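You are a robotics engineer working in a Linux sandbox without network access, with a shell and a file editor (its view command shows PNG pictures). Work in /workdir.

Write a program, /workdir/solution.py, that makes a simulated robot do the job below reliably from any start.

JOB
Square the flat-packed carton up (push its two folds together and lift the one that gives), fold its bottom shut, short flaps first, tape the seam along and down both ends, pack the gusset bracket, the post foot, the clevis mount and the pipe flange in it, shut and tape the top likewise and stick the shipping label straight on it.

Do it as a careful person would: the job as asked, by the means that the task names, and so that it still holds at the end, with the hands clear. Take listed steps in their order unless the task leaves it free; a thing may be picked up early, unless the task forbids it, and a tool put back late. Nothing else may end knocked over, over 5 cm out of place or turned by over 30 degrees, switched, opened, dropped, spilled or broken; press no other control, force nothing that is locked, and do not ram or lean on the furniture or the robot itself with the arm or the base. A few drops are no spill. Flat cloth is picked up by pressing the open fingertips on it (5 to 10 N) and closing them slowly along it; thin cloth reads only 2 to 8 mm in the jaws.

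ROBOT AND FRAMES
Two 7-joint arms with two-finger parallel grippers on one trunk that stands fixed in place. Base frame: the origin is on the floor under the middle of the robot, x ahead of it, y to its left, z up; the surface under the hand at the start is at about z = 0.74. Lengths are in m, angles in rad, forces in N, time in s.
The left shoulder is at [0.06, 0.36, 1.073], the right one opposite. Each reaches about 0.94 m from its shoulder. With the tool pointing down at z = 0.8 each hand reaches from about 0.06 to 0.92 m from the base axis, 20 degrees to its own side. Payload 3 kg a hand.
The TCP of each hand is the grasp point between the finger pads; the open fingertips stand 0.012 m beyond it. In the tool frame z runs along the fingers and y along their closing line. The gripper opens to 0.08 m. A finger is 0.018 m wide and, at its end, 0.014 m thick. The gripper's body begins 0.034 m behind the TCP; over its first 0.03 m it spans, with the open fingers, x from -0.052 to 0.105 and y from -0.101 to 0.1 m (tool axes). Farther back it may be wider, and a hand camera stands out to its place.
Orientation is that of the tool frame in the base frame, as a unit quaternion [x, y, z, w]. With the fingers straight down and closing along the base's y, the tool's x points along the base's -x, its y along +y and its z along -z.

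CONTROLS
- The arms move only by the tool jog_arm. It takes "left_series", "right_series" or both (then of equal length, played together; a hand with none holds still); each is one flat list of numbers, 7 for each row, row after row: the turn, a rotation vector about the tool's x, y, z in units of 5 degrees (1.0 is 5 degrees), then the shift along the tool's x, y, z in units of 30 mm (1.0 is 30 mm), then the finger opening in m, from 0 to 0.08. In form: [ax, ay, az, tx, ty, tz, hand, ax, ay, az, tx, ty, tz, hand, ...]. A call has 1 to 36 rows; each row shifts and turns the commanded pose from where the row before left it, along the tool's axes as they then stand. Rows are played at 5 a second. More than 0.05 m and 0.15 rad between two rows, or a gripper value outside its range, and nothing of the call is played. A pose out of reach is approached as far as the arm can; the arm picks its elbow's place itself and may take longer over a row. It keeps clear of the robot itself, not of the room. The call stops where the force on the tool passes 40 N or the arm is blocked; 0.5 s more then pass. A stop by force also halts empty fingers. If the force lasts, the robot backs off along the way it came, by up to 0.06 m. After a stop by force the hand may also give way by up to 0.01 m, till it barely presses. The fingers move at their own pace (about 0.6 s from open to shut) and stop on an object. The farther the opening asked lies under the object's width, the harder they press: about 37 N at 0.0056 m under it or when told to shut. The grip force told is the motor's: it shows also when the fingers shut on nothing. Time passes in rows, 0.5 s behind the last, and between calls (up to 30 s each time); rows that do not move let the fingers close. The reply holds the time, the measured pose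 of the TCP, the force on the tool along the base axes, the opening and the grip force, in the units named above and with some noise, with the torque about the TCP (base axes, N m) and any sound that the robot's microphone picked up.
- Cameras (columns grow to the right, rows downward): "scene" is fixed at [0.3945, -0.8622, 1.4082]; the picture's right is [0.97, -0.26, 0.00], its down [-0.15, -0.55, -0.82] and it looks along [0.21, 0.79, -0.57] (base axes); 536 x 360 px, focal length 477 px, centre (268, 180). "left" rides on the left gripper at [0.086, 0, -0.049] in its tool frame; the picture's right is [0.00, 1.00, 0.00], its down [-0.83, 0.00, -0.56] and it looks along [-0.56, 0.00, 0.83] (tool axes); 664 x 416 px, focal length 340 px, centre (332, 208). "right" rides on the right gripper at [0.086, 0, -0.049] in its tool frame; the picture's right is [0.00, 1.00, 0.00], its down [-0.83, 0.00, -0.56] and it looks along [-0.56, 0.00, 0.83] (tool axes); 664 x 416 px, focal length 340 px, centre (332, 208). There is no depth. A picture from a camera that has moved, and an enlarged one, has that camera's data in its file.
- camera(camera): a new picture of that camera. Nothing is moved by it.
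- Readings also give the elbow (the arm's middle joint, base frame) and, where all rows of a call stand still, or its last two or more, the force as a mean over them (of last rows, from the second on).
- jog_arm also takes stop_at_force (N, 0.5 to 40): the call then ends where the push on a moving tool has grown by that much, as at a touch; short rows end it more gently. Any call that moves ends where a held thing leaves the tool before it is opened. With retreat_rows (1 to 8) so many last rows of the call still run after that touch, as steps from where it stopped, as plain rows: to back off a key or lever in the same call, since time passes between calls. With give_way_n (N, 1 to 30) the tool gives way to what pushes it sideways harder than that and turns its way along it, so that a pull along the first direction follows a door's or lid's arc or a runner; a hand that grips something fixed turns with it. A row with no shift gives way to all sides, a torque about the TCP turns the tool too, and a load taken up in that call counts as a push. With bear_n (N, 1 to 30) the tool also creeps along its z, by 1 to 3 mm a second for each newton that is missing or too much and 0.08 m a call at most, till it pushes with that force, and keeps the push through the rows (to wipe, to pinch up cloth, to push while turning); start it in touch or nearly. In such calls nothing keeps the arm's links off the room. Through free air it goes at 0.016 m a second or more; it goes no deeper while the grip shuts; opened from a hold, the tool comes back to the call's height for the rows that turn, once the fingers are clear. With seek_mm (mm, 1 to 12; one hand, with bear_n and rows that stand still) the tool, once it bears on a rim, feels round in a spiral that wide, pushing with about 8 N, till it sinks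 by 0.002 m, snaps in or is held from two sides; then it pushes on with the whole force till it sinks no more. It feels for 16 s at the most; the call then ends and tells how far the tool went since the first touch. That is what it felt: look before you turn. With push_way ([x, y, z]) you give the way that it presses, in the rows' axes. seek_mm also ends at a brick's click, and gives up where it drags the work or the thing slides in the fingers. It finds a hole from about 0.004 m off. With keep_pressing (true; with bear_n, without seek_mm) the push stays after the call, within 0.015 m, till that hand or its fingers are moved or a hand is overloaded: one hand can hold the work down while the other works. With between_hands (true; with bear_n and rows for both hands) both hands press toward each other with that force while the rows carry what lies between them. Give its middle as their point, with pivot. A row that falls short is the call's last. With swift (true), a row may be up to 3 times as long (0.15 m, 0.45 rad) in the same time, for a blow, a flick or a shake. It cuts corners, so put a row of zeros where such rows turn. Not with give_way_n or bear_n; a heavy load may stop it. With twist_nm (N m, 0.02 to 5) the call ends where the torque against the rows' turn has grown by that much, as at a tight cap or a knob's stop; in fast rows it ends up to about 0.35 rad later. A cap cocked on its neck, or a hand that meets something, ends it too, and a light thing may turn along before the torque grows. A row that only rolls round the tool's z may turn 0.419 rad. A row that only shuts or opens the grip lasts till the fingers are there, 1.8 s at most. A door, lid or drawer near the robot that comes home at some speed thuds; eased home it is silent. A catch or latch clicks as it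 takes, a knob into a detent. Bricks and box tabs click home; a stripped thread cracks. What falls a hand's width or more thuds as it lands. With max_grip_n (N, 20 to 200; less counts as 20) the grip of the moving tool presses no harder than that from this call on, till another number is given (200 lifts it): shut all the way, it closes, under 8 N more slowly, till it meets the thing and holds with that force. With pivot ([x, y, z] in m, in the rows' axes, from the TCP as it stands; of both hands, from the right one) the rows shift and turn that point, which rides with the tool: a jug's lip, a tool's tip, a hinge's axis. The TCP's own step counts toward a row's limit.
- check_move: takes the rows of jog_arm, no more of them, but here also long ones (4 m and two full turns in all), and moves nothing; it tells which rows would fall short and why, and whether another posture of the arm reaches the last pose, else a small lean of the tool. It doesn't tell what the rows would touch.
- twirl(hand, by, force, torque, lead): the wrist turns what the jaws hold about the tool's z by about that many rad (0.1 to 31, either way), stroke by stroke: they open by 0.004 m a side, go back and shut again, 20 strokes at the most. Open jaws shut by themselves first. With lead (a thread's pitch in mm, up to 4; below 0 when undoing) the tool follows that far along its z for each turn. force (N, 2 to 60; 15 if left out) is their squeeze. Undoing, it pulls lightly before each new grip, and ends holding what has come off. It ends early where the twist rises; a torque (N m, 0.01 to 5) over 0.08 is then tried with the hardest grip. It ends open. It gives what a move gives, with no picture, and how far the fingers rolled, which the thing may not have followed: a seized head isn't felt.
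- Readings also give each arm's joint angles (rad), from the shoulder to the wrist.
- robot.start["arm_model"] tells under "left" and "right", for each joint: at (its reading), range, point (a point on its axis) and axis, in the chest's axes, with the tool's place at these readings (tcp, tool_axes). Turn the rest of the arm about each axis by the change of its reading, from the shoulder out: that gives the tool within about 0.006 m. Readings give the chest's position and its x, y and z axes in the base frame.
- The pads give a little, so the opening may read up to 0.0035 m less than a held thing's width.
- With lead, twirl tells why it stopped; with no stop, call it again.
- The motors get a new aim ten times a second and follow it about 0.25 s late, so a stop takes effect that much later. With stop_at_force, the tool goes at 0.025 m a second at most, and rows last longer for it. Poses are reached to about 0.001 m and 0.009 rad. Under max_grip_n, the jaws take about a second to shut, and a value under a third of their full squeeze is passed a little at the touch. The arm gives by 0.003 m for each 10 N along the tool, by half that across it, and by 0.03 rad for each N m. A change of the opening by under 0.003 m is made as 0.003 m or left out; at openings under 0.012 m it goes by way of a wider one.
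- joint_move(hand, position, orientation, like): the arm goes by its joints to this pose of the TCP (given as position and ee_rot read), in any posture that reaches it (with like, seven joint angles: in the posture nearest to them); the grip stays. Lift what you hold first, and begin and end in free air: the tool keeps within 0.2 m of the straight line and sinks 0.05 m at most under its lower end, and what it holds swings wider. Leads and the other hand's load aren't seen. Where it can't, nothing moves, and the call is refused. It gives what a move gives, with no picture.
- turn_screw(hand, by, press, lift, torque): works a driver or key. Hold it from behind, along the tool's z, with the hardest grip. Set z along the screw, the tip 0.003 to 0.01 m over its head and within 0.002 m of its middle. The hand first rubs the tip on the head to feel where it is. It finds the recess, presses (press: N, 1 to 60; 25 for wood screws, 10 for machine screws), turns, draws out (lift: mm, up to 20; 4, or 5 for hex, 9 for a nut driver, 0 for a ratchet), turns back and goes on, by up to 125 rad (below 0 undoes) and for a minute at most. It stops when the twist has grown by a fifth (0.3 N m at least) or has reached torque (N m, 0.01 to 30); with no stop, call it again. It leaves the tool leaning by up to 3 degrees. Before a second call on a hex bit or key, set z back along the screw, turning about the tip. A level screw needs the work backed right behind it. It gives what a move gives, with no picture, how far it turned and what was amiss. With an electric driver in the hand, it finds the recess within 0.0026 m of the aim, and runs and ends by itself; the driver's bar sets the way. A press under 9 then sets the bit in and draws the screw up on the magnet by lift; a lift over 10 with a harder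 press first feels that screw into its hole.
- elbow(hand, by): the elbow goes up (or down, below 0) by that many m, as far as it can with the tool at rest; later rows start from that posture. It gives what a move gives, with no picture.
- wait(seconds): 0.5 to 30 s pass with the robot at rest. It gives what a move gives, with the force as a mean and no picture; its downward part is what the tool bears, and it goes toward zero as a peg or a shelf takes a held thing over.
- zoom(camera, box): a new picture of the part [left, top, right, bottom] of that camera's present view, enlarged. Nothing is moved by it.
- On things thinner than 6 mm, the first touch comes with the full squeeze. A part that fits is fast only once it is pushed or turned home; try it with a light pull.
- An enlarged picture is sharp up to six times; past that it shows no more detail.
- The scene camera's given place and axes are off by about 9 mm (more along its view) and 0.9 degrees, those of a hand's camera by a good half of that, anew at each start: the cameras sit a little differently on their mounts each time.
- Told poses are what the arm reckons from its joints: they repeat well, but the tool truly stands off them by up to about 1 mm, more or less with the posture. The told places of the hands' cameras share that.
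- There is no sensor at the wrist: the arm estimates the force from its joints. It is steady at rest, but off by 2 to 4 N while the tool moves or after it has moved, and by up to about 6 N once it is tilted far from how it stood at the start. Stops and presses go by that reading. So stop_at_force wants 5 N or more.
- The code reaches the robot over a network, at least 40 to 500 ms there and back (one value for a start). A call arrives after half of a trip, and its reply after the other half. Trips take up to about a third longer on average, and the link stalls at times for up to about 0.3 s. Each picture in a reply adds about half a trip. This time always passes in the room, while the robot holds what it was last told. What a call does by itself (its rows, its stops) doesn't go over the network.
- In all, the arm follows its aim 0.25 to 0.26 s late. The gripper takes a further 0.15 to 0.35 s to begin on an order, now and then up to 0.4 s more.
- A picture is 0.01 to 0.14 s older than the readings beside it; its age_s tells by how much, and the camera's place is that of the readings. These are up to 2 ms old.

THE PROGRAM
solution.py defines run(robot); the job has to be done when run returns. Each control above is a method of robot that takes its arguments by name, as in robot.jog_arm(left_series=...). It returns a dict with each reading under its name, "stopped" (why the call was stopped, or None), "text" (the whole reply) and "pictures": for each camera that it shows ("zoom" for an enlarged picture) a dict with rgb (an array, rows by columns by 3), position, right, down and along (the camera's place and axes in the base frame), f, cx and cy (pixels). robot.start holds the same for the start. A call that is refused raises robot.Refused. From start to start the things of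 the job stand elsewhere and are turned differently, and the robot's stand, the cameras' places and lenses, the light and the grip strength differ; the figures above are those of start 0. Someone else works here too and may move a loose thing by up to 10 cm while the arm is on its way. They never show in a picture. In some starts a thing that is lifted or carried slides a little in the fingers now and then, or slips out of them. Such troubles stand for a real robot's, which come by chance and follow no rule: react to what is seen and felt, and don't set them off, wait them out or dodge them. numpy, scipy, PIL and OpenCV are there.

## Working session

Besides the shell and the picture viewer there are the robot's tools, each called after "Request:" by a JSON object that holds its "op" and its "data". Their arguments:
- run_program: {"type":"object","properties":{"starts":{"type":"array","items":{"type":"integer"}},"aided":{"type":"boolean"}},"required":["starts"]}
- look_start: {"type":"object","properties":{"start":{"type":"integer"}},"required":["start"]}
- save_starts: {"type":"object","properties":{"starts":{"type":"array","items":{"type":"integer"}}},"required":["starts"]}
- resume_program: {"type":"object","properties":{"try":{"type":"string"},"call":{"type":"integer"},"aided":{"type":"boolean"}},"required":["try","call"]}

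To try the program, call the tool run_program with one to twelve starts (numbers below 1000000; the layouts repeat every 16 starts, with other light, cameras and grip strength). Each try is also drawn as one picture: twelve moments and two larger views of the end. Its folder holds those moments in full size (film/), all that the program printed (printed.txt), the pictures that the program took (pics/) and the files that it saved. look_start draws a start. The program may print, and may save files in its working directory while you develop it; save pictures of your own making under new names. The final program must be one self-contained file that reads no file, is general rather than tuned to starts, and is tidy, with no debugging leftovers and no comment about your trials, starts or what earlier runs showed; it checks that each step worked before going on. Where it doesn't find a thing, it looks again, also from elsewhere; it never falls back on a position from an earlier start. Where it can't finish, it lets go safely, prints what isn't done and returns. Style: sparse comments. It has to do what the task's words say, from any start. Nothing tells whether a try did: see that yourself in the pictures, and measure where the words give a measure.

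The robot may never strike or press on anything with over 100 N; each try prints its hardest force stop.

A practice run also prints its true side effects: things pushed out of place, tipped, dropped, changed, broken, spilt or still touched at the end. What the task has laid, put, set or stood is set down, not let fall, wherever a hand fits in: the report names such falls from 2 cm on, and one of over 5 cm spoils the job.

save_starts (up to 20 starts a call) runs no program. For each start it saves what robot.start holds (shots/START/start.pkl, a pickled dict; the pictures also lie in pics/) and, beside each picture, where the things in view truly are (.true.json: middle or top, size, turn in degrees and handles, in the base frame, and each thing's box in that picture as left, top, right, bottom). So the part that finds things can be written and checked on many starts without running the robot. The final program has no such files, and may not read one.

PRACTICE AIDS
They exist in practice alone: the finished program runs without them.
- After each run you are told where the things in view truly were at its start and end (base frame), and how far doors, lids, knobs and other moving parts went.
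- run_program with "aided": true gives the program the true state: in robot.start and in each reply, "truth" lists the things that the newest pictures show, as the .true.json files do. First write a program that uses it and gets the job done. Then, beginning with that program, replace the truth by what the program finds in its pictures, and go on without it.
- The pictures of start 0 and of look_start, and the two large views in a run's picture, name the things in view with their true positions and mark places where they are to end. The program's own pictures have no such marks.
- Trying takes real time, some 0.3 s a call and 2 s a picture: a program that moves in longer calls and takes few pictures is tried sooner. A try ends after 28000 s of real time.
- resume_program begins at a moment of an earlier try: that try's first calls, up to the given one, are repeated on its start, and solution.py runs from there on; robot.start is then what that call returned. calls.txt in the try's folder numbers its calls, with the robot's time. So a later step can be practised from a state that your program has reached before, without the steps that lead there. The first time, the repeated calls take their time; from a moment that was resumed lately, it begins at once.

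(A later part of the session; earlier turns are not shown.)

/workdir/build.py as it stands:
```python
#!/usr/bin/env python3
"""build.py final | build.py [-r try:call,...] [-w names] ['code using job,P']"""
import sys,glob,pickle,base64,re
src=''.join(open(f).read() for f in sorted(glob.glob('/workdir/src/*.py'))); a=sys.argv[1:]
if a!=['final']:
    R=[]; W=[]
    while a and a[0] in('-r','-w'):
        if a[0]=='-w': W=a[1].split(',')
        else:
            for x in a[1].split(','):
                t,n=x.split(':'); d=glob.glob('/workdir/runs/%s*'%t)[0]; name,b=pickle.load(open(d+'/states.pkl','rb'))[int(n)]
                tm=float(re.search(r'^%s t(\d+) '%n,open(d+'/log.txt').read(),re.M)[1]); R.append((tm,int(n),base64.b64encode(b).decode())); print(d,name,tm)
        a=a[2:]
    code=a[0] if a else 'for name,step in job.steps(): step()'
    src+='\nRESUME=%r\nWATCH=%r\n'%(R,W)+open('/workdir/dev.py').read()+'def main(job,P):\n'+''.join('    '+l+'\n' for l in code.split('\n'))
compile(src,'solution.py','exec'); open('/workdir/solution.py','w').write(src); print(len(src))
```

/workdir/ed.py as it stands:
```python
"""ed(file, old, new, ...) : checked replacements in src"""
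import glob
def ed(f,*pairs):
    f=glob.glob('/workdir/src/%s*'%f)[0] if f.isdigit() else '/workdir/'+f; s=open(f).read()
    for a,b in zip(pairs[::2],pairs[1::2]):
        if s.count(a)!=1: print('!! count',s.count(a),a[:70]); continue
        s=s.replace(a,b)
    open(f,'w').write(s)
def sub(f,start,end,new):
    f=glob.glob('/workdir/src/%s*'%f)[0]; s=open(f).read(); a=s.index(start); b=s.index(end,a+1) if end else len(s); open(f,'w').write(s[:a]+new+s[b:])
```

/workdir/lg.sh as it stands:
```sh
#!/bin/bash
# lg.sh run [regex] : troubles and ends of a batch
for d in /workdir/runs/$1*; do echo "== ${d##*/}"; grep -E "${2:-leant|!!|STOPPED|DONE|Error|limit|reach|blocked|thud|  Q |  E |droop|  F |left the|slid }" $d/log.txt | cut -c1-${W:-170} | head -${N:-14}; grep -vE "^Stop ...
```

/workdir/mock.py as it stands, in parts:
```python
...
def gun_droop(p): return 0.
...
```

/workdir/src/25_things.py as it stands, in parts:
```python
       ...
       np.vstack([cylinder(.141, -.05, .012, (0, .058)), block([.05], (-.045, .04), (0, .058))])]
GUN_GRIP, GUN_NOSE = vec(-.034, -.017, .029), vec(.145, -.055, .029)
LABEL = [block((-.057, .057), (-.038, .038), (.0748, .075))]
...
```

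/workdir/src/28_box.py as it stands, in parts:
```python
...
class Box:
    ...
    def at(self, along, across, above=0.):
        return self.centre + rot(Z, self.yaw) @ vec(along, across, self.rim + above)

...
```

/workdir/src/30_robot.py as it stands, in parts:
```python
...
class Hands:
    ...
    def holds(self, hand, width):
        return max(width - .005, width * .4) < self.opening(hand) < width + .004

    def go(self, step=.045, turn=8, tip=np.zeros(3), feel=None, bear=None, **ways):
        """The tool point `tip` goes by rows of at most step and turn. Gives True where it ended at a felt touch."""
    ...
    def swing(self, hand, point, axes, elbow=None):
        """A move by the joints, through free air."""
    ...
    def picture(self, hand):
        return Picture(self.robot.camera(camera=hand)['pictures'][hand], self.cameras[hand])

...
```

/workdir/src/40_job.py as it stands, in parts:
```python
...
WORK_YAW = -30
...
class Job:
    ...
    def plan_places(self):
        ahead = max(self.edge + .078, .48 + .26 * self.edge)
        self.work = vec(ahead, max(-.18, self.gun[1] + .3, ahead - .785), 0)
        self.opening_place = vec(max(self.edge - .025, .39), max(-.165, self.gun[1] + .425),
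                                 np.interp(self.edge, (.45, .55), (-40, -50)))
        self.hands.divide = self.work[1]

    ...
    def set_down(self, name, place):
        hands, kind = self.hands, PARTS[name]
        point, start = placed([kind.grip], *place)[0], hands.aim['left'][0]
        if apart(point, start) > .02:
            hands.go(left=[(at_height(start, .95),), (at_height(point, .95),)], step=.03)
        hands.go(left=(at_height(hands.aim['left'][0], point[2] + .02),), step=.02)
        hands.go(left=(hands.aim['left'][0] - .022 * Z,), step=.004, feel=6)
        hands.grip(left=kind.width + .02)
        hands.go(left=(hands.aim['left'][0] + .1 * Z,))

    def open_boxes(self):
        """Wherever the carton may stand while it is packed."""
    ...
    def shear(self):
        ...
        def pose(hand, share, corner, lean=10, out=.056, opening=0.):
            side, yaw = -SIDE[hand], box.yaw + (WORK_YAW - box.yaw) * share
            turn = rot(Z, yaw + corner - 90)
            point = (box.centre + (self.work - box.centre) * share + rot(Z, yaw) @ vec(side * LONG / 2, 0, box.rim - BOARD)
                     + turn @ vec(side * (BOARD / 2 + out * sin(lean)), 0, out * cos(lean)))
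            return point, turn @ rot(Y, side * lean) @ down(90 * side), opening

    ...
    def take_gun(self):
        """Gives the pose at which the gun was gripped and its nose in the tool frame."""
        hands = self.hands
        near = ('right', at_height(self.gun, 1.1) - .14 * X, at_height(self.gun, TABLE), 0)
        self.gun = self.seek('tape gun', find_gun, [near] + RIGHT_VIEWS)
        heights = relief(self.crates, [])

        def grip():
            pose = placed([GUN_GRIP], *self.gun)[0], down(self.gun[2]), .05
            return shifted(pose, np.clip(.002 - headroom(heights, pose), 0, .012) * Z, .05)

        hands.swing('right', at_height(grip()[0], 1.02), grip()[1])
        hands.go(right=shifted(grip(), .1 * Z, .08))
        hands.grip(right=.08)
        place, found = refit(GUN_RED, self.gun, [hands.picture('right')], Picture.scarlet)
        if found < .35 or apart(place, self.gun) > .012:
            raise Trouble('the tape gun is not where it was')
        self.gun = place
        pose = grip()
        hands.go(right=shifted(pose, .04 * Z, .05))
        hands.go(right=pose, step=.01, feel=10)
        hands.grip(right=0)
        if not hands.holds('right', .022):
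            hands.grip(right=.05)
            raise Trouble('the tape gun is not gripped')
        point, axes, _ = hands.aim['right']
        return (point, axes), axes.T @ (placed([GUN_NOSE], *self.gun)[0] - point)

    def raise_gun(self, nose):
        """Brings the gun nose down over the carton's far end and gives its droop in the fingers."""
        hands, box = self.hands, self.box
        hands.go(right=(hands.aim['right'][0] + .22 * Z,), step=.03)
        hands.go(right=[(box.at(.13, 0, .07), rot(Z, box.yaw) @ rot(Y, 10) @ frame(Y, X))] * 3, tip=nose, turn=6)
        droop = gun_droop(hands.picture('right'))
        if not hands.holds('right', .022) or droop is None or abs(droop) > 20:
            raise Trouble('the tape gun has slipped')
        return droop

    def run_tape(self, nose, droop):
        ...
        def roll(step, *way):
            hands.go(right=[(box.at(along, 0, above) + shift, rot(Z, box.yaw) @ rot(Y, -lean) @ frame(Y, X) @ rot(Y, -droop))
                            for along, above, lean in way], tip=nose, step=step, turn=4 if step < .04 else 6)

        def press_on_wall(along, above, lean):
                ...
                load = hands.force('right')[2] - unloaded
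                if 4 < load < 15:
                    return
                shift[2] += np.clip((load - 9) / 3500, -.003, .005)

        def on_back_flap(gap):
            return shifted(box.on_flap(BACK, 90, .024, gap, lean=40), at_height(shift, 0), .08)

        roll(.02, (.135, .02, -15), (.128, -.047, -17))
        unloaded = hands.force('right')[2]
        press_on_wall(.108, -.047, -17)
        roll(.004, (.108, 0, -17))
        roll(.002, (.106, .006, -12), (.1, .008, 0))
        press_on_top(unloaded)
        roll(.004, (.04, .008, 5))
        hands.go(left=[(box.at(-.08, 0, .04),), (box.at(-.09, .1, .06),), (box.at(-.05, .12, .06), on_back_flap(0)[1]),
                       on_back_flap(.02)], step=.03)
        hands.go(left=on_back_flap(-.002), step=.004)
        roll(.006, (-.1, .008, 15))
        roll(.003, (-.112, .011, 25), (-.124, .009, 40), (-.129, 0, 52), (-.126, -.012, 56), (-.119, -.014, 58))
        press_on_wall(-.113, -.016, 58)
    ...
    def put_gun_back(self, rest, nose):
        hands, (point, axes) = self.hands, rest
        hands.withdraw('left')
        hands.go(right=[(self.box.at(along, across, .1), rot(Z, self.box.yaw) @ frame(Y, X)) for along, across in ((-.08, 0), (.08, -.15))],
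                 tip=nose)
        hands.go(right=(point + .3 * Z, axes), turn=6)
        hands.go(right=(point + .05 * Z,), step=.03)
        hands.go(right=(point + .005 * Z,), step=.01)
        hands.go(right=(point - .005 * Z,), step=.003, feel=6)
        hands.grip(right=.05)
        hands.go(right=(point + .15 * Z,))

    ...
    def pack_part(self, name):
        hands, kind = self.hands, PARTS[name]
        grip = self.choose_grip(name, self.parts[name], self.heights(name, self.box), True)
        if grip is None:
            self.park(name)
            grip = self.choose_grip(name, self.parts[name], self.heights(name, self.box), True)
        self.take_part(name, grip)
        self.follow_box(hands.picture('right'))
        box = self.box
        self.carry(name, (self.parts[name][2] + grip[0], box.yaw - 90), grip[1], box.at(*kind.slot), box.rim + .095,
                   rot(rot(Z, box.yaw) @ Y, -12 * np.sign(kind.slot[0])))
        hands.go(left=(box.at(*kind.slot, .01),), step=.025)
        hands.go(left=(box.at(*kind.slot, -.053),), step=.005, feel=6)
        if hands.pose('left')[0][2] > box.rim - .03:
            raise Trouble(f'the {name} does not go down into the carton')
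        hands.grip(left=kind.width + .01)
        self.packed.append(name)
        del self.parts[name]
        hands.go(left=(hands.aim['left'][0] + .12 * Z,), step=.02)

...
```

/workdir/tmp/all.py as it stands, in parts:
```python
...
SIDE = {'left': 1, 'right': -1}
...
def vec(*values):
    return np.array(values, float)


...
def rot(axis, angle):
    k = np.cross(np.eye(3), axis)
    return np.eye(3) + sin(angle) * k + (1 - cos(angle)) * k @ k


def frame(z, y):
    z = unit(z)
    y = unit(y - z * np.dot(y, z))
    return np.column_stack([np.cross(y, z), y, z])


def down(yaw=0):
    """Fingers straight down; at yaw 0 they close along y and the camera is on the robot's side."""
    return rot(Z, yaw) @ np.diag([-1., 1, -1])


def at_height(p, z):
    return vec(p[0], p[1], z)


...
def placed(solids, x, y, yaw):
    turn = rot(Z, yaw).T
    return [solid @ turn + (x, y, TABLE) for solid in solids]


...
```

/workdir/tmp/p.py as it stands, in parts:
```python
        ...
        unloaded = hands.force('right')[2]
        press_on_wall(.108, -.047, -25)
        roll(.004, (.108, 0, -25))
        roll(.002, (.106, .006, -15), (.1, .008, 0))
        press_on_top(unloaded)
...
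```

View /workdir/tmp/a.png

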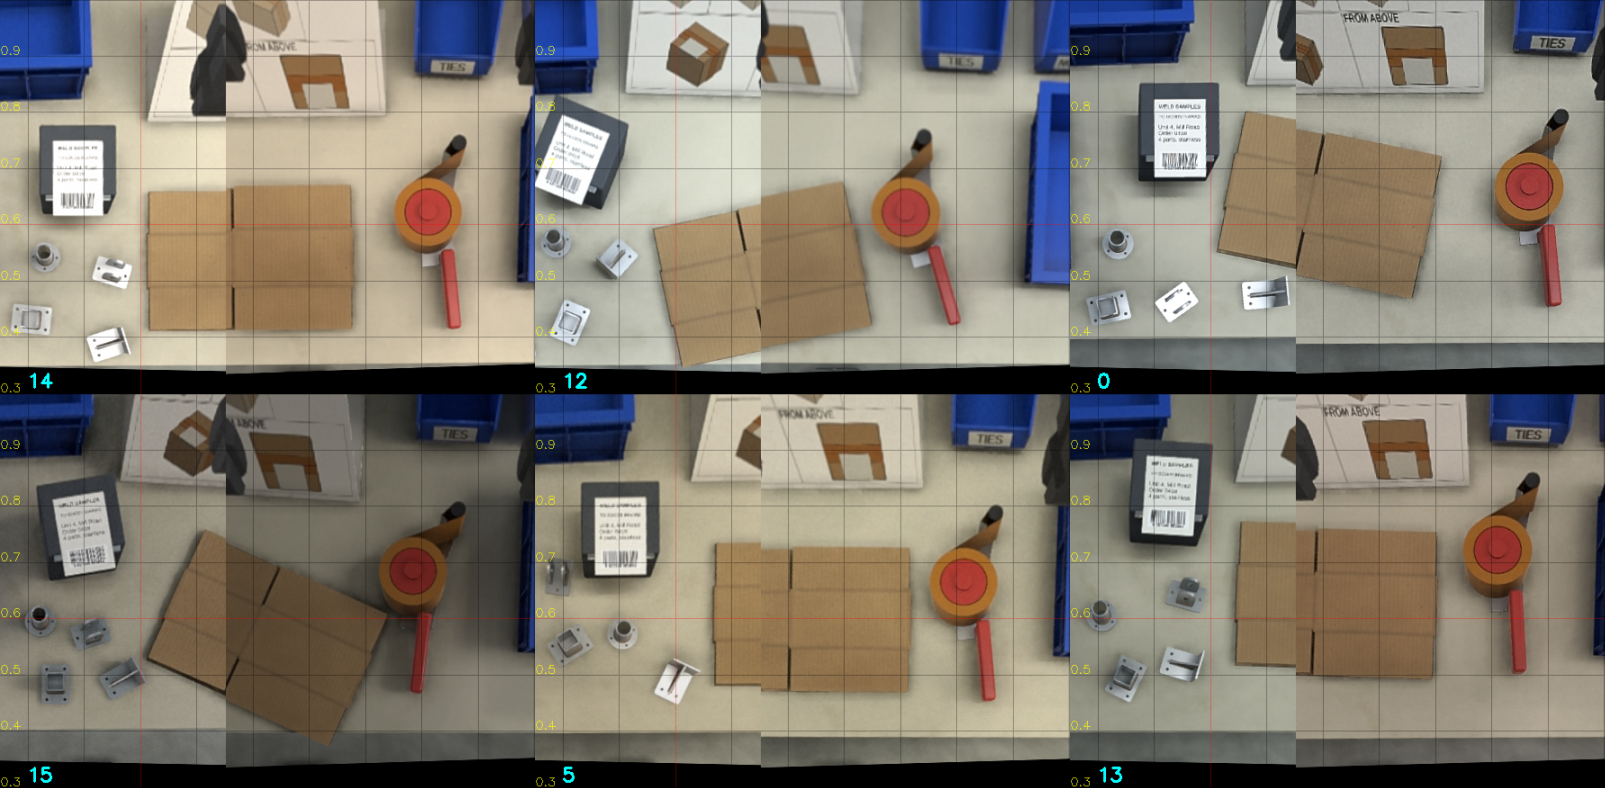

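```bash
cd /workdir && grep -hE "  E " runs/05[4-7]*/log.txt | awk '{print $4}' | sort | uniq -c; grep -E "  E |leant" runs/054_start4/log.txt | head -8 | cut -c1-150
cat > tmp/e.py <<'E'
import sys; sys.path.insert(0,'/workdir')
from ed import *
ed('25',"GUN_GRIP, GUN_NOSE = vec(-.034, -.017, .029), vec(.145, -.055, .029)","GUN_GRIP, GUN_NOSE, GUN_TILT = vec(-.034, -.017, .033), vec(.145, -.055, .029), 11")
ed('40',"ahead = max(self.edge + .078, .48 + .26 * self.edge)","ahead = max(self.edge + .085, .51 + .2 * self.edge)",
"side, yaw = -SIDE[hand], box.yaw + (WORK_YAW - box.yaw) * share","side, yaw = -SIDE[hand], box.yaw + (WORK_YAW - 4 - box.yaw) * share",
"""        hands.go(left=(hands.aim['left'][0] + .1 * Z,))

    def open_boxes""","""        self.leave_part(.1)

    def leave_part(self, rise):
        hands = self.hands
        hands.go(left=(hands.aim['left'][0] + rise * Z,), step=.025)
        hands.swing('left', at_height(hands.aim['left'][0], hands.safe), hands.aim['left'][1])

    def open_boxes""",
"""        hands.go(left=(hands.aim['left'][0] + .12 * Z,), step=.02)""","""        self.leave_part(.12)""",
"pose = placed([GUN_GRIP], *self.gun)[0], down(self.gun[2]), .05","pose = placed([GUN_GRIP], *self.gun)[0], down(self.gun[2]) @ rot(Y, GUN_TILT), .05",
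"""        point, axes, _ = hands.aim['right']
        return (point, axes), axes.T @ (placed([GUN_NOSE], *self.gun)[0] - point)""",
"""        point, axes = hands.aim['right'][0], down(self.gun[2])
        return (point, axes), axes.T @ (placed([GUN_NOSE], *self.gun)[0] - point)""",
"""        hands.go(right=[(box.at(.13, 0, .07), rot(Z, box.yaw) @ rot(Y, 10) @ frame(Y, X))] * 3, tip=nose, turn=6)
        droop = gun_droop(hands.picture('right'))
        if not hands.holds('right', .022) or droop is None or abs(droop) > 20:""",
"""        hands.go(right=[(box.at(.13, 0, .07), rot(Z, box.yaw) @ rot(Y, 10) @ frame(Y, X))] * 3, tip=nose, turn=6)
        droop = gun_droop(hands.picture('right'))
        if not hands.holds('right', .022) or droop is None or abs(droop + 6) > 18:""",
"""        roll(.02, (.135, .02, -15), (.128, -.047, -17))""","""        roll(.02, (.14, .03, -18), (.13, -.047, -25))""",
"""        press_on_wall(.108, -.047, -17)
        roll(.004, (.108, 0, -17))
        roll(.002, (.106, .006, -12), (.1, .008, 0))""","""        press_on_wall(.108, -.047, -25)
        roll(.004, (.108, 0, -25))
        roll(.002, (.106, .006, -15), (.1, .008, 0))""",
"""        hands.go(right=(point + .3 * Z, axes), turn=6)
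""","""        hands.go(right=(point + .3 * Z, axes), turn=6)
        hands.go(right=(None, axes @ rot(Y, -np.clip(gun_droop(hands.picture('right')) or 0, -GUN_TILT, 10))))
""")
E
python3 tmp/e.py; cat mock.py | head -80
```

```text
      3 _run_module_as_main
      2 slide_flat
50 t74   > the left forearm leant on something, up to 46 N
50 t74   E slide_flat [0.07 0.44 1.39] [ 0.9 -0.4 -0.7  2.6 -0.5  0.6  0.7]
51 t75   > the left forearm leant on something, up to 15 N
"""offline reach/clearance check: mock.py [layouts]"""
import sys,glob,pickle,os
os.environ['OMP_NUM_THREADS']='1'
sys.path.insert(0,'/workdir'); from sv import survey
for f in sorted(glob.glob('/workdir/src/*.py')): exec(open(f).read().replace('if give > .0035','give=.006; shift[:]=0\n                if give > .0035').replace('if 4 < load < 15','if 1'))
cv2.setNumThreads(1); np.set_printoptions(suppress=True,linewidth=200)
FOOT=[.82,.86,1.01,.92,.88,.83,.97,.99,.97,.84,.89,.82,.82,.80,.77,.82]
START=pickle.load(open('/workdir/shots/0/start.pkl','rb'))
def scene(i):
    f='/workdir/tmp/scene%d.pkl'%i
    if not os.path.exists(f):
        S,t=survey(i); cams={'l':Camera(),'r':Camera()}; P={k:Picture(v,cams[k[-1]]) for k,v in S.items() if k[-1]!='s'}
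        A=[P[k] for k in P if k[:-2] in('over','c0','c1')]; c=find_flat_carton([P['over:l'],P['over:r']],0)
        c,q=fit(lying_carton,c,[.02,.02,5],A,Picture.card,(14,10,6,4,3,3),list(cams.values())); L=[P[k] for k in ('over:l','side:l') if k in P]
        pickle.dump(dict(lying=c,edge=find_edge(A),crates=find_crates(A+L)&(MAP[...,0]>find_edge(A)),gun=find_gun([P['over:r'],P['c0:r']]),label=find_label(L),parts={n:vec(*t[n]['centre'][:2],t[n]['yaw']*(PARTS[n].period>0)) for n in PARTS}),open(f,'wb'))
    return pickle.load(open(f,'rb'))
def segs(arm,q):
    x,R,P,A=arm.forward(q); fl=x-R[:,2]*.103
    return dict(upper=(P[1],P[3],.075),fore=(P[3],P[5],.075),wr=(P[5],P[6],.06),l7=(P[6],fl,.055),hand=(x-R[:,2]*.07-R[:,1]*.07,x-R[:,2]*.07+R[:,1]*.07,.032),cam=(x-R[:,2]*.06,x-R[:,2]*.06+R[:,0]*.09,.02))
TT=np.linspace(0,1,12)[:,None]
class Fake:
    Refused=ValueError
    def __init__(s,i):
        s.start=START; s.i=i; s.q={h:vec(*START[h+'_joint angles']) for h in HANDS}; s.g=dict(left=.08,right=.08); s.log={}; s.t=0; s.sw=dict(left=0,right=25); s.gun=None
    def bind(s,job): s.job=job; s.cmd={h:job.hands.pose(h) for h in HANDS}
    def note(s,what,v,lim):
        f=sys._getframe()
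        while f and not (f.f_code.co_name in vars(Job) and f.f_code.co_name not in('attempt','seek','handle')): f=f.f_back
        j=s.job; k=(f.f_code.co_name if f else 'end')+('%d'%j.box.turns if j.box else ''),what
        if v<lim: s.log[k]=min(v,s.log.get(k,(9,))[0]),f.f_lineno if f and v<s.log.get(k,(9,))[0] else s.log.get(k,(0,0))[1]
    def check(s,hs):
        j=s.job; S={h:segs(j.hands.arms[h],s.q[h]) for h in HANDS}; pts={h:{k:(a+(b-a)*TT,r) for k,(a,b,r) in S[h].items()} for h in HANDS}
        s.note('arms',min(np.linalg.norm(a[:,None]-b[None],axis=2).min()-r-u for k,(a,r) in pts['left'].items() for m,(b,u) in pts['right'].items() if not(k in('hand','cam') and m in('hand','cam'))),.04)
        s.note('hands',min(np.linalg.norm(a[:,None]-b[None],axis=2).min()-r-u for k,(a,r) in pts['left'].items() for m,(b,u) in pts['right'].items() if k in('hand','cam') and m in('hand','cam')),.005)
        for h in hs:
            p,R=s.cmd[h]; arm=j.hands.arms[h]; P=hand_points(s.g[h])@R.T+p
            P=np.vstack([P,(block((-.033,.033),(-.1,0,.1),[-.1])@R.T+p),(block([.105],(-.022,.022),[-.08])@R.T+p)]+[a+d*r for k,(a,r) in pts[h].items() if k in('fore','wr','l7') for d in(-Z,X,unit(X-Z))])
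            if h=='right' and s.gun is not None: P=np.vstack([P,s.gun@R.T+p])
            for name,H in s.H.items():
                if name=='gun' and s.near_gun and h=='right': continue
                d=P[:,2]-H[cell(P)]; d=d[H[cell(P)]>TABLE+.005]
                if len(d): s.note(h[0]+'-'+name,d.min(),.004)
            m=(abs(P[:,1]+.25)<.25)&(P[:,2]<1.02)
            if m.any(): s.note(h[0]+'-poster',((FOOT[s.i]+(P[m,2]-.74)*.75-P[m,0])*.8).min(),.015)
            s.note(h[0]+'-j%d'%(abs(s.q[h][:,None]-arm.limits).min(1).argmin()+1),abs(s.q[h][:,None]-arm.limits).min()/10,.008); s.note(h[0]+'-straight',(s.q[h][3]-.35)/10,.02)
            if h=='left': s.note('elbow',.42-S[h]['upper'][1][1],0)
    def reply(s):
        r=dict(stopped=None,text='')
        for h in HANDS: r.update({h+'_position':s.cmd[h][0],h+'_ee_rot':Rotation.from_matrix(s.cmd[h][1]).as_quat(),h+'_force':[0,0,0],h+'_opening':s.g[h]})
        return r
    def solve(s,h):
        arm=s.job.hands.arms[h]; q=s.q[h]; s.q[h],e=arm.approach(*s.cmd[h],q,s.sw[h])
        if e>.001:
            for sw in (s.sw[h],s.sw[h]+25):
                if e>.001: s.q[h],e=min((s.q[h],e),arm.posture(*s.cmd[h],sw),key=lambda r:r[1])
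        s.note(h[0]+'-miss',-e,-.001)
    def jog_arm(s,**k):
        rows={h:np.reshape(k[h+'_series'],(-1,7)) for h in HANDS if h+'_series' in k}; n=len(next(iter(rows.values()))); s.t+=n*.2+.8
        for i in range(n):
            for h,r in rows.items():
                r=r[i]; assert np.linalg.norm(r[3:6])*.03<.05 and np.linalg.norm(r[:3])*5<8.59 and 0<=r[6]<=.08,r
                p,R=s.cmd[h]; s.cmd[h]=p+R@r[3:6]*.03,R@Rotation.from_rotvec(np.radians(r[:3]*5)).as_matrix(); s.g[h]=r[6]; s.solve(h)
            if i%2==0 or i==n-1: s.check(rows)
        return s.reply()
    def joint_move(s,hand,position,orientation,like):
        s.cmd[hand]=vec(*position),Rotation.from_quat(orientation).as_matrix(); s.q[hand]=vec(*like); s.sw[hand]=30 if sys._getframe(2).f_code.co_name=='take_label' else s.job.hands.arms[hand].swing; s.solve(hand); s.check([hand]); s.t+=4; return s.reply()
Hands.force=lambda *a:vec(0,0,0)
Hands.holds=lambda *a:True; Hands.picture=lambda *a:None
def gun_droop(p): return 0.
def refit(solids,place,*a): return place,1.
class Mock(Job):
    def maps(s,without=None):
        none=s.crates&False; s.hands.robot.H=dict(crate=relief(s.crates,[]),feeder=relief(none,placed(FEEDER,*s.label)),gun=relief(none,placed(GUN,*s.gun)),parts=relief(none,[x for n,p in s.parts.items() if n!=without for x in placed(PARTS[n].solids,*p)]))
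    def survey(s):
        s.__dict__.update(scene(s.hands.robot.i)); s.maps(); s.hands.robot.near_gun=False; s.hands.withdraw(); s.plan_places(); s.moved=[]
    def seek(s,what,find,views,pictures=()):
        s.hands.withdraw(views[0][0]); s.hands.view(*views[0]); return s.gun if 'gun' in what else s.label
    def handle(s,action,name): s.maps(name); a=s.parts[name].copy(); action(name); s.maps(); s.moved+=[(name[:4],a.round(2),s.parts[name].round(2))] if name in s.parts and apart(a,s.parts[name])>0 else []
    def look_at_lying(s,e): s.side_views(flat_middle(e)); s.lying=e
    def look_at_box(s,*e): s.side_views(at_height(e[0].centre,e[0].middle)); s.box=e[0]; s.hands.safe=1 if s.box.turns==2 else SAFE
```

```bash
cd /workdir && sed -i 's/^def gun_droop(p): return 0\./def gun_droop(p): return -6./' mock.py && timeout 500 python3 mock.py 2 7 12 14 15 2>&1 | cut -c1-900; ./build.py
```

```text
2 t945 work[ 0.63 -0.15] moved post(0.64 0.14)>(0.64 0.14) clev(0.77 0.07)>(0.77 0.08) guss(0.66 0.04)>(0.59 0.21)
   raise_gun0 r-miss -13, fold_short_flaps2 r-miss -4, raise_gun2 r-miss -8
7 t927 work[ 0.63 -0.15] moved guss(0.59 0.07)>(0.59 0.27) clev(0.72 0.07)>(0.60 0.34)
   set_down l-crate 1, fold_short_flaps2 r-miss -6
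12 t900 work[ 0.58 -0.14] moved guss(0.54 0.11)>(0.53 0.15)
   take_part2 l-feeder 1
14 t926 work[ 0.58 -0.18] moved guss(0.39 0.06)>(0.40 0.06) clev(0.52 0.04)>(0.48 0.09)
   spread2 r-poster 5, take_part2 l-feeder 1, fold_short_flaps2 r-poster -2, run_tape2 r-poster 6
15 t926 work[ 0.59 -0.18] moved clev(0.57 0.08)>(0.52 0.22) guss(0.49 0.03)>(0.44 0.22)
   take_part l-feeder 2, set_down l-crate -6, take_part2 l-crate 1
78445
```

```bash
cd /workdir && cat > tmp/e.py <<'E'
import sys; sys.path.insert(0,'/workdir')
from ed import *
ed('40',"hands.go(right=[(box.at(.13, 0, .07), rot(Z, box.yaw) @ rot(Y, 10) @ frame(Y, X))] * 3, tip=nose, turn=6)",
"hands.go(right=[(box.at(.11, 0, .07), rot(Z, box.yaw) @ frame(Y, X))] * 3, tip=nose, turn=6)",
"roll(.02, (.14, .03, -18), (.13, -.047, -25))","roll(.02, (.135, .025, -12), (.13, -.047, -25))")
E
python3 tmp/e.py; ./build.py
```

```text
78434
```

Request:
{"op": "run_program", "data": {"starts": [14,7,15], "aided": true}}

```text
start 14: the program ran to its end; ended at 985 s after 506 calls; force stops 0; side effects: none; picture: runs/058_start14/film.png
truly, at the start (base frame, m): flat-packed carton middle [0.54, -0.125, 0.742], turned -90.0 degrees; gusset bracket middle [0.389, 0.055, 0.759], turned 108.0 degrees; flat-packed carton inside top [0.495, -0.125, 0.818], turned -90.0 degrees; post foot middle [0.435, 0.19, 0.759], turned -96.0 degrees; clevis mount middle [0.52, 0.044, 0.759], turned -106.0 degrees; pipe flange middle [0.547, 0.165, 0.758], turned 87.0 degrees; shipping label middle [0.65, 0.11, 0.815], turned -90.0 degrees; flat-packed carton back wall middle [0.54, -0.275, 0.751], turned to 178.0 degrees (shut 90.0, open 0.0); flat-packed carton right wall middle [0.54, -0.305, 0.744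], turned to 2.0 degrees (shut 90.0, open 0.0); flat-packed carton back bottom flap middle [0.451, -0.275, 0.751], turned to 0.0 degrees (shut 90.0, open 0.0); flat-packed carton back top flap middle [0.629, -0.275, 0.751], turned to 0.0 degrees (shut 90.0, open 0.0); label feeder middle [0.676, 0.11, 0.777], turned -90.0 degrees; flat-packed carton right bottom flap middle [0.455, -0.305, 0.744], turned to -0.0 degrees (shut 90.0, open 0.0); flat-packed carton left wall middle [0.54, -0.095, 0.748], turned to 2.0 degrees (shut 90.0, open 0.0); flat-packed carton front bottom flap middle [0.451, -0.125, 0.742], turned to 0.0 degrees (shut 90.0, open 0.0); flat-packed carton front top flap middle [0.629, -0.125, 0.742], turned to 0.0 degrees (shut 90.0, open 0.0)
truly, at the end (base frame, m): flat-packed carton middle [0.543, -0.244, 0.792], turned 150.0 degrees; shipping label middle [0.596, -0.146, 0.845], turned -120.0 degrees; flat-packed carton right top flap middle [0.521, -0.14, 0.839], turned to 89.9 degrees (shut 90.0, open 0.0); flat-packed carton back top flap middle [0.596, -0.141, 0.843], turned to 90.2 degrees (shut 90.0, open 0.0); flat-packed carton right wall middle [0.487, -0.122, 0.792], turned to 87.4 degrees (shut 90.0, open 0.0); red tape gun middle [0.568, -0.528, 0.769], turned 5.0 degrees; flat-packed carton back wall middle [0.615, -0.108, 0.792], turned to 92.6 degrees (shut 90.0, open 0.0); flat-packed carton front top flap middle [0.562, -0.211, 0.843], turned to 90.2 degrees (shut 90.0, open 0.0); label feeder middle [0.676, 0.11, 0.777], turned -90.0 degrees; flat-packed carton left top flap middle [0.638, -0.212, 0.839], turned to 89.9 degrees (shut 90.0, open 0.0); flat-packed carton left wall middle [0.671, -0.23, 0.792], turned to 87.4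 degrees (shut 90.0, open 0.0)
truly, parts that move: flat-packed carton back wall turns from 90 (shut) to 0 (open) degrees: 178 at the start, 45 to 178 on the way, 92.6 at the end; flat-packed carton right wall turns from 90 (shut) to 0 (open) degrees: 2 at the start, 2 to 135 on the way, 87.4 at the end; flat-packed carton back bottom flap turns from 90 (shut) to 0 (open) degrees: 0 at the start, -106.7 to 90.3 on the way, 90 at the end; flat-packed carton back top flap turns from 90 (shut) to 0 (open) degrees: 0 at the start, -134.6 to 90.3 on the way, 90.2 at the end; flat-packed carton right bottom flap turns from 90 (shut) to 0 (open) degrees: -0 at the start, -10.1 to 121.7 on the way, 89.7 at the end; flat-packed carton left wall turns from 90 (shut) to 0 (open) degrees: 2 at the start, 2 to 135 on the way, 87.4 at the end; flat-packed carton front bottom flap turns from 90 (shut) to 0 (open) degrees: 0 at the start, -107.3 to 90.3 on the way, 90 at the end; flat-packed carton front top flap turns from 90 (shut) to 0 (open) degrees: 0 at the start, -133.3 to 90.3 on the way, 90.2 at the end

start 7: the program ran to its end; ended at 974 s after 496 calls; force stops 0; side effects: ship label is still touched; picture: runs/058_start7/film.png
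truly, at the start (base frame, m): flat-packed carton middle [0.703, -0.189, 0.742], turned -81.0 degrees; gusset bracket middle [0.591, 0.071, 0.759], turned 156.0 degrees; flat-packed carton inside top [0.659, -0.197, 0.818], turned -81.0 degrees; post foot middle [0.599, 0.184, 0.759], turned 151.0 degrees; clevis mount middle [0.724, 0.068, 0.759], turned 155.0 degrees; pipe flange middle [0.713, 0.153, 0.758], turned 149.0 degrees; shipping label middle [0.85, 0.06, 0.815], turned -90.0 degrees; flat-packed carton left bottom flap middle [0.614, -0.174, 0.748], turned to 0.0 degrees (shut 90.0, open 0.0); flat-packed carton front bottom flap middle [0.615, -0.204, 0.742], turned to 0.0 degrees (shut 90.0, open 0.0); flat-packed carton left wall middle [0.698, -0.16, 0.748], turned to 2.0 degrees (shut 90.0, open 0.0); flat-packed carton back bottom flap middle [0.64, -0.352, 0.751], turned to 0.0 degrees (shut 90.0, open 0.0); flat-packed carton back wall middle [0.727, -0.337, 0.751], turned to 178.0 degrees (shut 90.0, open 0.0); flat-packed carton left top flap middle [0.781, -0.146, 0.748], turned to 0.0 degrees (shut 90.0, open 0.0); flat-packed carton front top flap middle [0.79, -0.175, 0.742], turned to 0.0 degrees (shut 90.0, open 0.0); flat-packed carton back top flap middle [0.815, -0.322, 0.751], turned to 0.0 degrees (shut 90.0, open 0.0); small crate middle [0.81, 0.33, 0.777], turned 1.0 degrees
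truly, at the end (base frame, m): flat-packed carton middle [0.586, -0.22, 0.792], turned 151.0 degrees; shipping label middle [0.84, 0.066, 0.955], turned -90.0 degrees; label feeder middle [0.877, 0.06, 0.777], turned -90.0 degrees; flat-packed carton back top flap middle [0.636, -0.116, 0.843], turned to 90.2 degrees (shut 90.0, open 0.0); flat-packed carton back wall middle [0.655, -0.083, 0.792], turned to 92.6 degrees (shut 90.0, open 0.0); flat-packed carton left top flap middle [0.68, -0.186, 0.839], turned to 89.9 degrees (shut 90.0, open 0.0); small crate middle [0.81, 0.33, 0.777], turned 1.0 degrees; flat-packed carton right top flap middle [0.561, -0.117, 0.839], turned to 89.9 degrees (shut 90.0, open 0.0); flat-packed carton left wall middle [0.714, -0.203, 0.792], turned to 87.4 degrees (shut 90.0, open 0.0); flat-packed carton front top flap middle [0.605, -0.187, 0.843], turned to 90.1 degrees (shut 90.0, open 0.0); flat-packed carton right wall middle [0.527, -0.099, 0.792], turned to 87.4 degrees (shut 90.0, open 0.0); small crate middle [1.12, 0.19, 0.777], turned -88.0 degrees; red tape gun middle [0.773, -0.576, 0.769], turned 4.0 degrees
truly, parts that move: flat-packed carton left bottom flap turns from 90 (shut) to 0 (open) degrees: 0 at the start, -9.7 to 119.4 on the way, 89.7 at the end; flat-packed carton front bottom flap turns from 90 (shut) to 0 (open) degrees: 0 at the start, -108.3 to 90.3 on the way, 90 at the end; flat-packed carton left wall turns from 90 (shut) to 0 (open) degrees: 2 at the start, 2 to 135 on the way, 87.4 at the end; flat-packed carton back bottom flap turns from 90 (shut) to 0 (open) degrees: 0 at the start, -105.6 to 90.3 on the way, 90 at the end; flat-packed carton back wall turns from 90 (shut) to 0 (open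) degrees: 178 at the start, 45 to 178 on the way, 92.6 at the end; flat-packed carton left top flap turns from 90 (shut) to 0 (open) degrees: 0 at the start, -137.4 to 121 on the way, 89.9 at the end; flat-packed carton front top flap turns from 90 (shut) to 0 (open) degrees: 0 at the start, -136.4 to 90.2 on the way, 90.1 at the end; flat-packed carton back top flap turns from 90 (shut) to 0 (open) degrees: 0 at the start, -130.9 to 90.3 on the way, 90.2 at the end
Interrupted: the right arm cannot get there (it found no way there; nothing moved)
Trying again: a short flap is not folded
Stopped stopped in row 6 (left hand): the held thing left the tool; the commanded pose is now the measured one

start 15: the program ran to its end; ended at 536 s after 297 calls; force stops 0; side effects: none; picture: runs/058_start15/film.png
truly, at the start (base frame, m): flat-packed carton middle [0.596, -0.159, 0.742], turned -114.0 degrees; gusset bracket middle [0.486, 0.034, 0.759], turned 119.0 degrees; flat-packed carton inside top [0.556, -0.141, 0.818], turned -114.0 degrees; post foot middle [0.481, 0.147, 0.759], turned 0.0 degrees; clevis mount middle [0.57, 0.084, 0.759], turned -72.0 degrees; pipe flange middle [0.592, 0.173, 0.758], turned 0.0 degrees; shipping label middle [0.697, 0.101, 0.815], turned -81.0 degrees; flat-packed carton back wall middle [0.534, -0.296, 0.751], turned to 178.0 degrees (shut 90.0, open 0.0); flat-packed carton back bottom flap middle [0.453, -0.259, 0.751], turned to 0.0 degrees (shut 90.0, open 0.0); flat-packed carton right wall middle [0.522, -0.323, 0.744], turned to 2.0 degrees (shut 90.0, open 0.0); flat-packed carton right bottom flap middle [0.445, -0.288, 0.744], turned to -0.0 degrees (shut 90.0, open 0.0); flat-packed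 carton back top flap middle [0.615, -0.333, 0.751], turned to 0.0 degrees (shut 90.0, open 0.0); small crate middle [0.66, 0.38, 0.777], turned 1.0 degrees; flat-packed carton right top flap middle [0.599, -0.358, 0.744], turned to -0.0 degrees (shut 90.0, open 0.0); flat-packed carton front bottom flap middle [0.516, -0.122, 0.742], turned to 0.0 degrees (shut 90.0, open 0.0); flat-packed carton left wall middle [0.609, -0.132, 0.748], turned to 2.0 degrees (shut 90.0, open 0.0)
truly, at the end (base frame, m): flat-packed carton middle [0.499, -0.056, 0.866], turned -100.0 degrees; gusset bracket middle [0.441, 0.225, 0.759], turned 180.0 degrees; flat-packed carton inside top [0.574, -0.07, 0.911], turned -100.0 degrees; post foot middle [0.481, 0.147, 0.759], turned 0.0 degrees; clevis mount middle [0.522, 0.225, 0.759], turned 0.0 degrees; shipping label middle [0.697, 0.101, 0.815], turned -81.0 degrees; flat-packed carton front bottom flap middle [0.494, -0.055, 0.955], turned to -6.5 degrees (shut 90.0, open 0.0); flat-packed carton left bottom flap middle [0.584, -0.005, 0.918], turned to 83.6 degrees (shut 90.0, open 0.0); flat-packed carton back bottom flap middle [0.623, -0.085, 0.945], turned to 42.7 degrees (shut 90.0, open 0.0); flat-packed carton left wall middle [0.593, 0.032, 0.866], turned to 87.4 degrees (shut 90.0, open 0.0); flat-packed carton right bottom flap middle [0.563, -0.141, 0.913], turned to 90.1 degrees (shut 90.0, open 0.0); flat-packed carton back wall middle [0.649, -0.09, 0.866], turned to 92.6 degrees (shut 90.0, open 0.0); flat-packed carton right wall middle [0.555, -0.178, 0.866], turned to 87.4 degrees (shut 90.0, open 0.0); flat-packed carton left top flap middle [0.593, 0.033, 0.782], turned to -1.1 degrees (shut 90.0, open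 0.0); flat-packed carton front top flap middle [0.499, -0.056, 0.778], turned to 0.1 degrees (shut 90.0, open 0.0); red tape gun middle [0.638, -0.494, 0.769], turned -7.0 degrees
truly, parts that move: flat-packed carton back wall turns from 90 (shut) to 0 (open) degrees: 178 at the start, 45 to 178 on the way, 92.6 at the end; flat-packed carton back bottom flap turns from 90 (shut) to 0 (open) degrees: 0 at the start, -107.2 to 90.3 on the way, 42.7 at the end; flat-packed carton right wall turns from 90 (shut) to 0 (open) degrees: 2 at the start, 2 to 135 on the way, 87.4 at the end; flat-packed carton right bottom flap turns from 90 (shut) to 0 (open) degrees: -0 at the start, -9.7 to 121.9 on the way, 90.1 at the end; flat-packed carton back top flap turns from 90 (shut) to 0 (open) degrees: 0 at the start, -3.2 to 2.1 on the way, 1.2 at the end; flat-packed carton right top flap turns from 90 (shut) to 0 (open) degrees: -0 at the start, -0 to 0.8 on the way, 0.7 at the end; flat-packed carton front bottom flap turns from 90 (shut) to 0 (open) degrees: 0 at the start, -107.8 to 90.2 on the way, -6.5 at the end; flat-packed carton left wall turns from 90 (shut) to 0 (open) degrees: 2 at the start, 2 to 135 on the way, 87.4 at the end
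Interrupted: the roller does not meet the wall
Trying again: the carton is not clearly seen
Interrupted: the carton is not where it was
Trying again: the carton is not clearly seen
Interrupted: the carton is not where it was
Stopped the carton is not clearly seen
```

```bash
cd /workdir && N=30 ./lg.sh 058 'leant|!!|STOPPED|DONE|Error|limit|reach|blocked|thud|  Q |  E |droop|  F |left the|slid ' | cut -c1-150; grep -nE "run_tape|  T |heard|put_gun|look_at_box|follow" runs/058_start15/log.txt | sed -n 1,40p | cut -c1-170
```

```text
== 058_start14
218 t404  droop -11.0 (array([-34.,  18.,  -4.]), np.float64(-6.7), 0) grip 27.6
437 t839  droop -10.3 (array([-34.,  18.,  -4.]), np.float64(-6.7), 0) grip 27.7
478 t924   Q take_label left [-1.82 -0.71  2.52  2.5   0.44 -0.53  2.06]
488 t944   Q lay_label left [-1.99 -0.68  2.83  2.06  0.38 -0.32  1.62]
493 t956   Q lay_label left [-1.99 -0.68  2.83  2.06  0.37 -0.32  1.62]
494 t960   Q lay_label left [-1.92 -0.58  2.81  2.24  0.4  -0.4   1.62]
506 t984 DONE
== 058_start15
118 t201   Q stand_up right [ 0.44 -0.82 -0.34  3.01  1.6   0.33 -0.52]
214 t375  droop -0.5 (array([-36.,  18.,   3.]), np.float64(4.8), 0) grip 21.5
230 t412 !! run_tape the roller does not meet the wall
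240 t433 !! shut_and_tape the roller does not meet the wall
248 t443 !! look_at_box the carton is not clearly seen
264 t481 !! follow_box the carton is not where it was
264 t481 !! shut_and_tape the carton is not where it was
272 t488 !! look_at_box the carton is not clearly seen
288 t526 !! follow_box the carton is not where it was
288 t526 !! shut_and_tape the carton is not where it was
296 t534 !! look_at_box the carton is not clearly seen
296 t534 STOPPED the carton is not clearly seen
Interrupted: the roller does not meet the wall
Trying again: the carton is not clearly seen
Interrupted: the carton is not where it was
Trying again: the carton is not clearly seen
Interrupted: the carton is not where it was
== 058_start7
216 t408  droop -9.7 (array([-34.,  18.,  -1.]), np.float64(-1.7), 0) grip 24.7
396 t766 !! fold_short_flaps the right arm cannot get there (it found no way there; nothing moved)
450 t872  droop -9.8 (array([-34.,  17.,  -2.]), np.float64(-3.4), 0) grip 25.3
495 t972   > stopped in row 6 (left hand): the held thing left the tool
495 t972 !! take_label stopped in row 6 (left hand): the held thing left the tool; the commanded pose is now the measured one
495 t972 STOPPED stopped in row 6 (left hand): the held thing left the tool; the commanded pose is now the measured one
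Interrupted: the right arm cannot get there (it found no way there; nothing moved)
Trying again: a short flap is not folded
20:133 t226 look_at_box 0 [ 0.5902 -0.1919] [-31  40   0   2   0   1] [0.76] | C[ 0.515 -0.204  0.866] y-30 t90 bw:141 lw:39 rw:39 
22:152 t262 look_at_box 0 [ 0.5894 -0.1806] [-34  93   0  -1  -1   2] [0.77] | C[ 0.55  -0.246  0.866] y-33 t90 bw:88 lw:92 rw:92 
24:167 t290 look_at_box 0 [ 0.5985 -0.1831] [-34  87  -1   0 -53 -53] [0.78] | C[ 0.551 -0.243  0.866] y-34 t90 bB:-54 bw:95 fB:-54 lw:85 rw:85 
26:182 t313 look_at_box 0 [ 0.5977 -0.183 ] [-33  89  59  58 -53 -54] [0.8] | C[ 0.554 -0.245  0.866] y-33 t90 bB:-54 bw:92 fB:-54 lB:60 lw:88 rB:62 rw:88 
28:199 t353 follow_box 0 [ 0.595  -0.1818] [-31  89  90  90  90  90] [0.78] | C[ 0.554 -0.25   0.866] y-31 t90 bB:90 bw:93 fB:90 ft:2 lB:90 lw:87 rB:90 
32:214 t375 run_tape
33:216 t379   T press_on_wall [114  -1 -50] shift [0 0 0] F [ 8  0 -7] [-1 -1  9]
34:218 t384   > heard: rip, rip
35:219 t385   T press_on_top [98 -1  7] shift [0 0 0] F [10 -2 -7] [-2 -1 10]
36:220 t386   T press_on_top [98 -1  6] shift [ 0  0 -2] F [ 9 -1 -2] [-1 -1 10]
37:222 t394   > heard: rip
38:226 t408   T press_on_wall [-111   -2  -18] shift [ 0  0 -2] F [ 5  0 -5] [-2  1  8]
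39:227 t409   T press_on_wall [-103    0  -18] shift [ 8  0 -2] F [ 4 -2 -3] [-1  2  8]
40:228 t410   T press_on_wall [-96   0 -18] shift [16  0 -2] F [ 2 -1 -2] [0 2 8]
41:229 t411   T press_on_wall [-88   0 -17] shift [23  0 -2] F [ 2  0 -2] [1 1 8]
42:230 t412   T press_on_wall [-80   0 -17] shift [31  0 -2] F [ 1 -1 -1] [0 2 9]
43:230 t412 !! run_tape the roller does not meet the wall
44:230 t412 put_gun_back
46:248 t443 !! look_at_box the carton is not clearly seen
47:248 t443 look_at_box 0 [ 0.595  -0.1818] [-31  89  90  90  90  90] [0.18] | C[ 0.505 -0.063  0.866] y-90 t90 bB:44 bw:93 fB:-6 lB:84 lw:87 rB:89 rw:87 
49:264 t481 !! follow_box the carton is not where it was
50:264 t481 follow_box 0 [ 0.595  -0.1818] [-31  89  90  90  90  90] [0.01] | C[ 0.5   -0.057  0.866] y-100 t90 bB:43 bw:93 fB:-9 lB:84 lw:87 rB:90 rw:87 
52:272 t488 !! look_at_box the carton is not clearly seen
53:272 t488 look_at_box 0 [ 0.595  -0.1818] [-31  89  90  90  90  90] [0.16] | C[ 0.499 -0.057  0.866] y-100 t90 bB:43 bw:93 fB:-6 lB:84 lw:87 rB:90 rw:87 
55:288 t526 !! follow_box the carton is not where it was
56:288 t526 follow_box 0 [ 0.595  -0.1818] [-31  89  90  90  90  90] [0.01] | C[ 0.499 -0.056  0.866] y-100 t90 bB:43 bw:93 fB:-7 lB:84 lw:87 rB:90 rw:87 
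58:296 t534 !! look_at_box the carton is not clearly seen
59:296 t534 look_at_box 0 [ 0.595  -0.1818] [-31  89  90  90  90  90] [0.14] | C[ 0.499 -0.056  0.866] y-100 t90 bB:43 bw:93 fB:-6 lB:84 lw:87 rB:90 rw:87 
```

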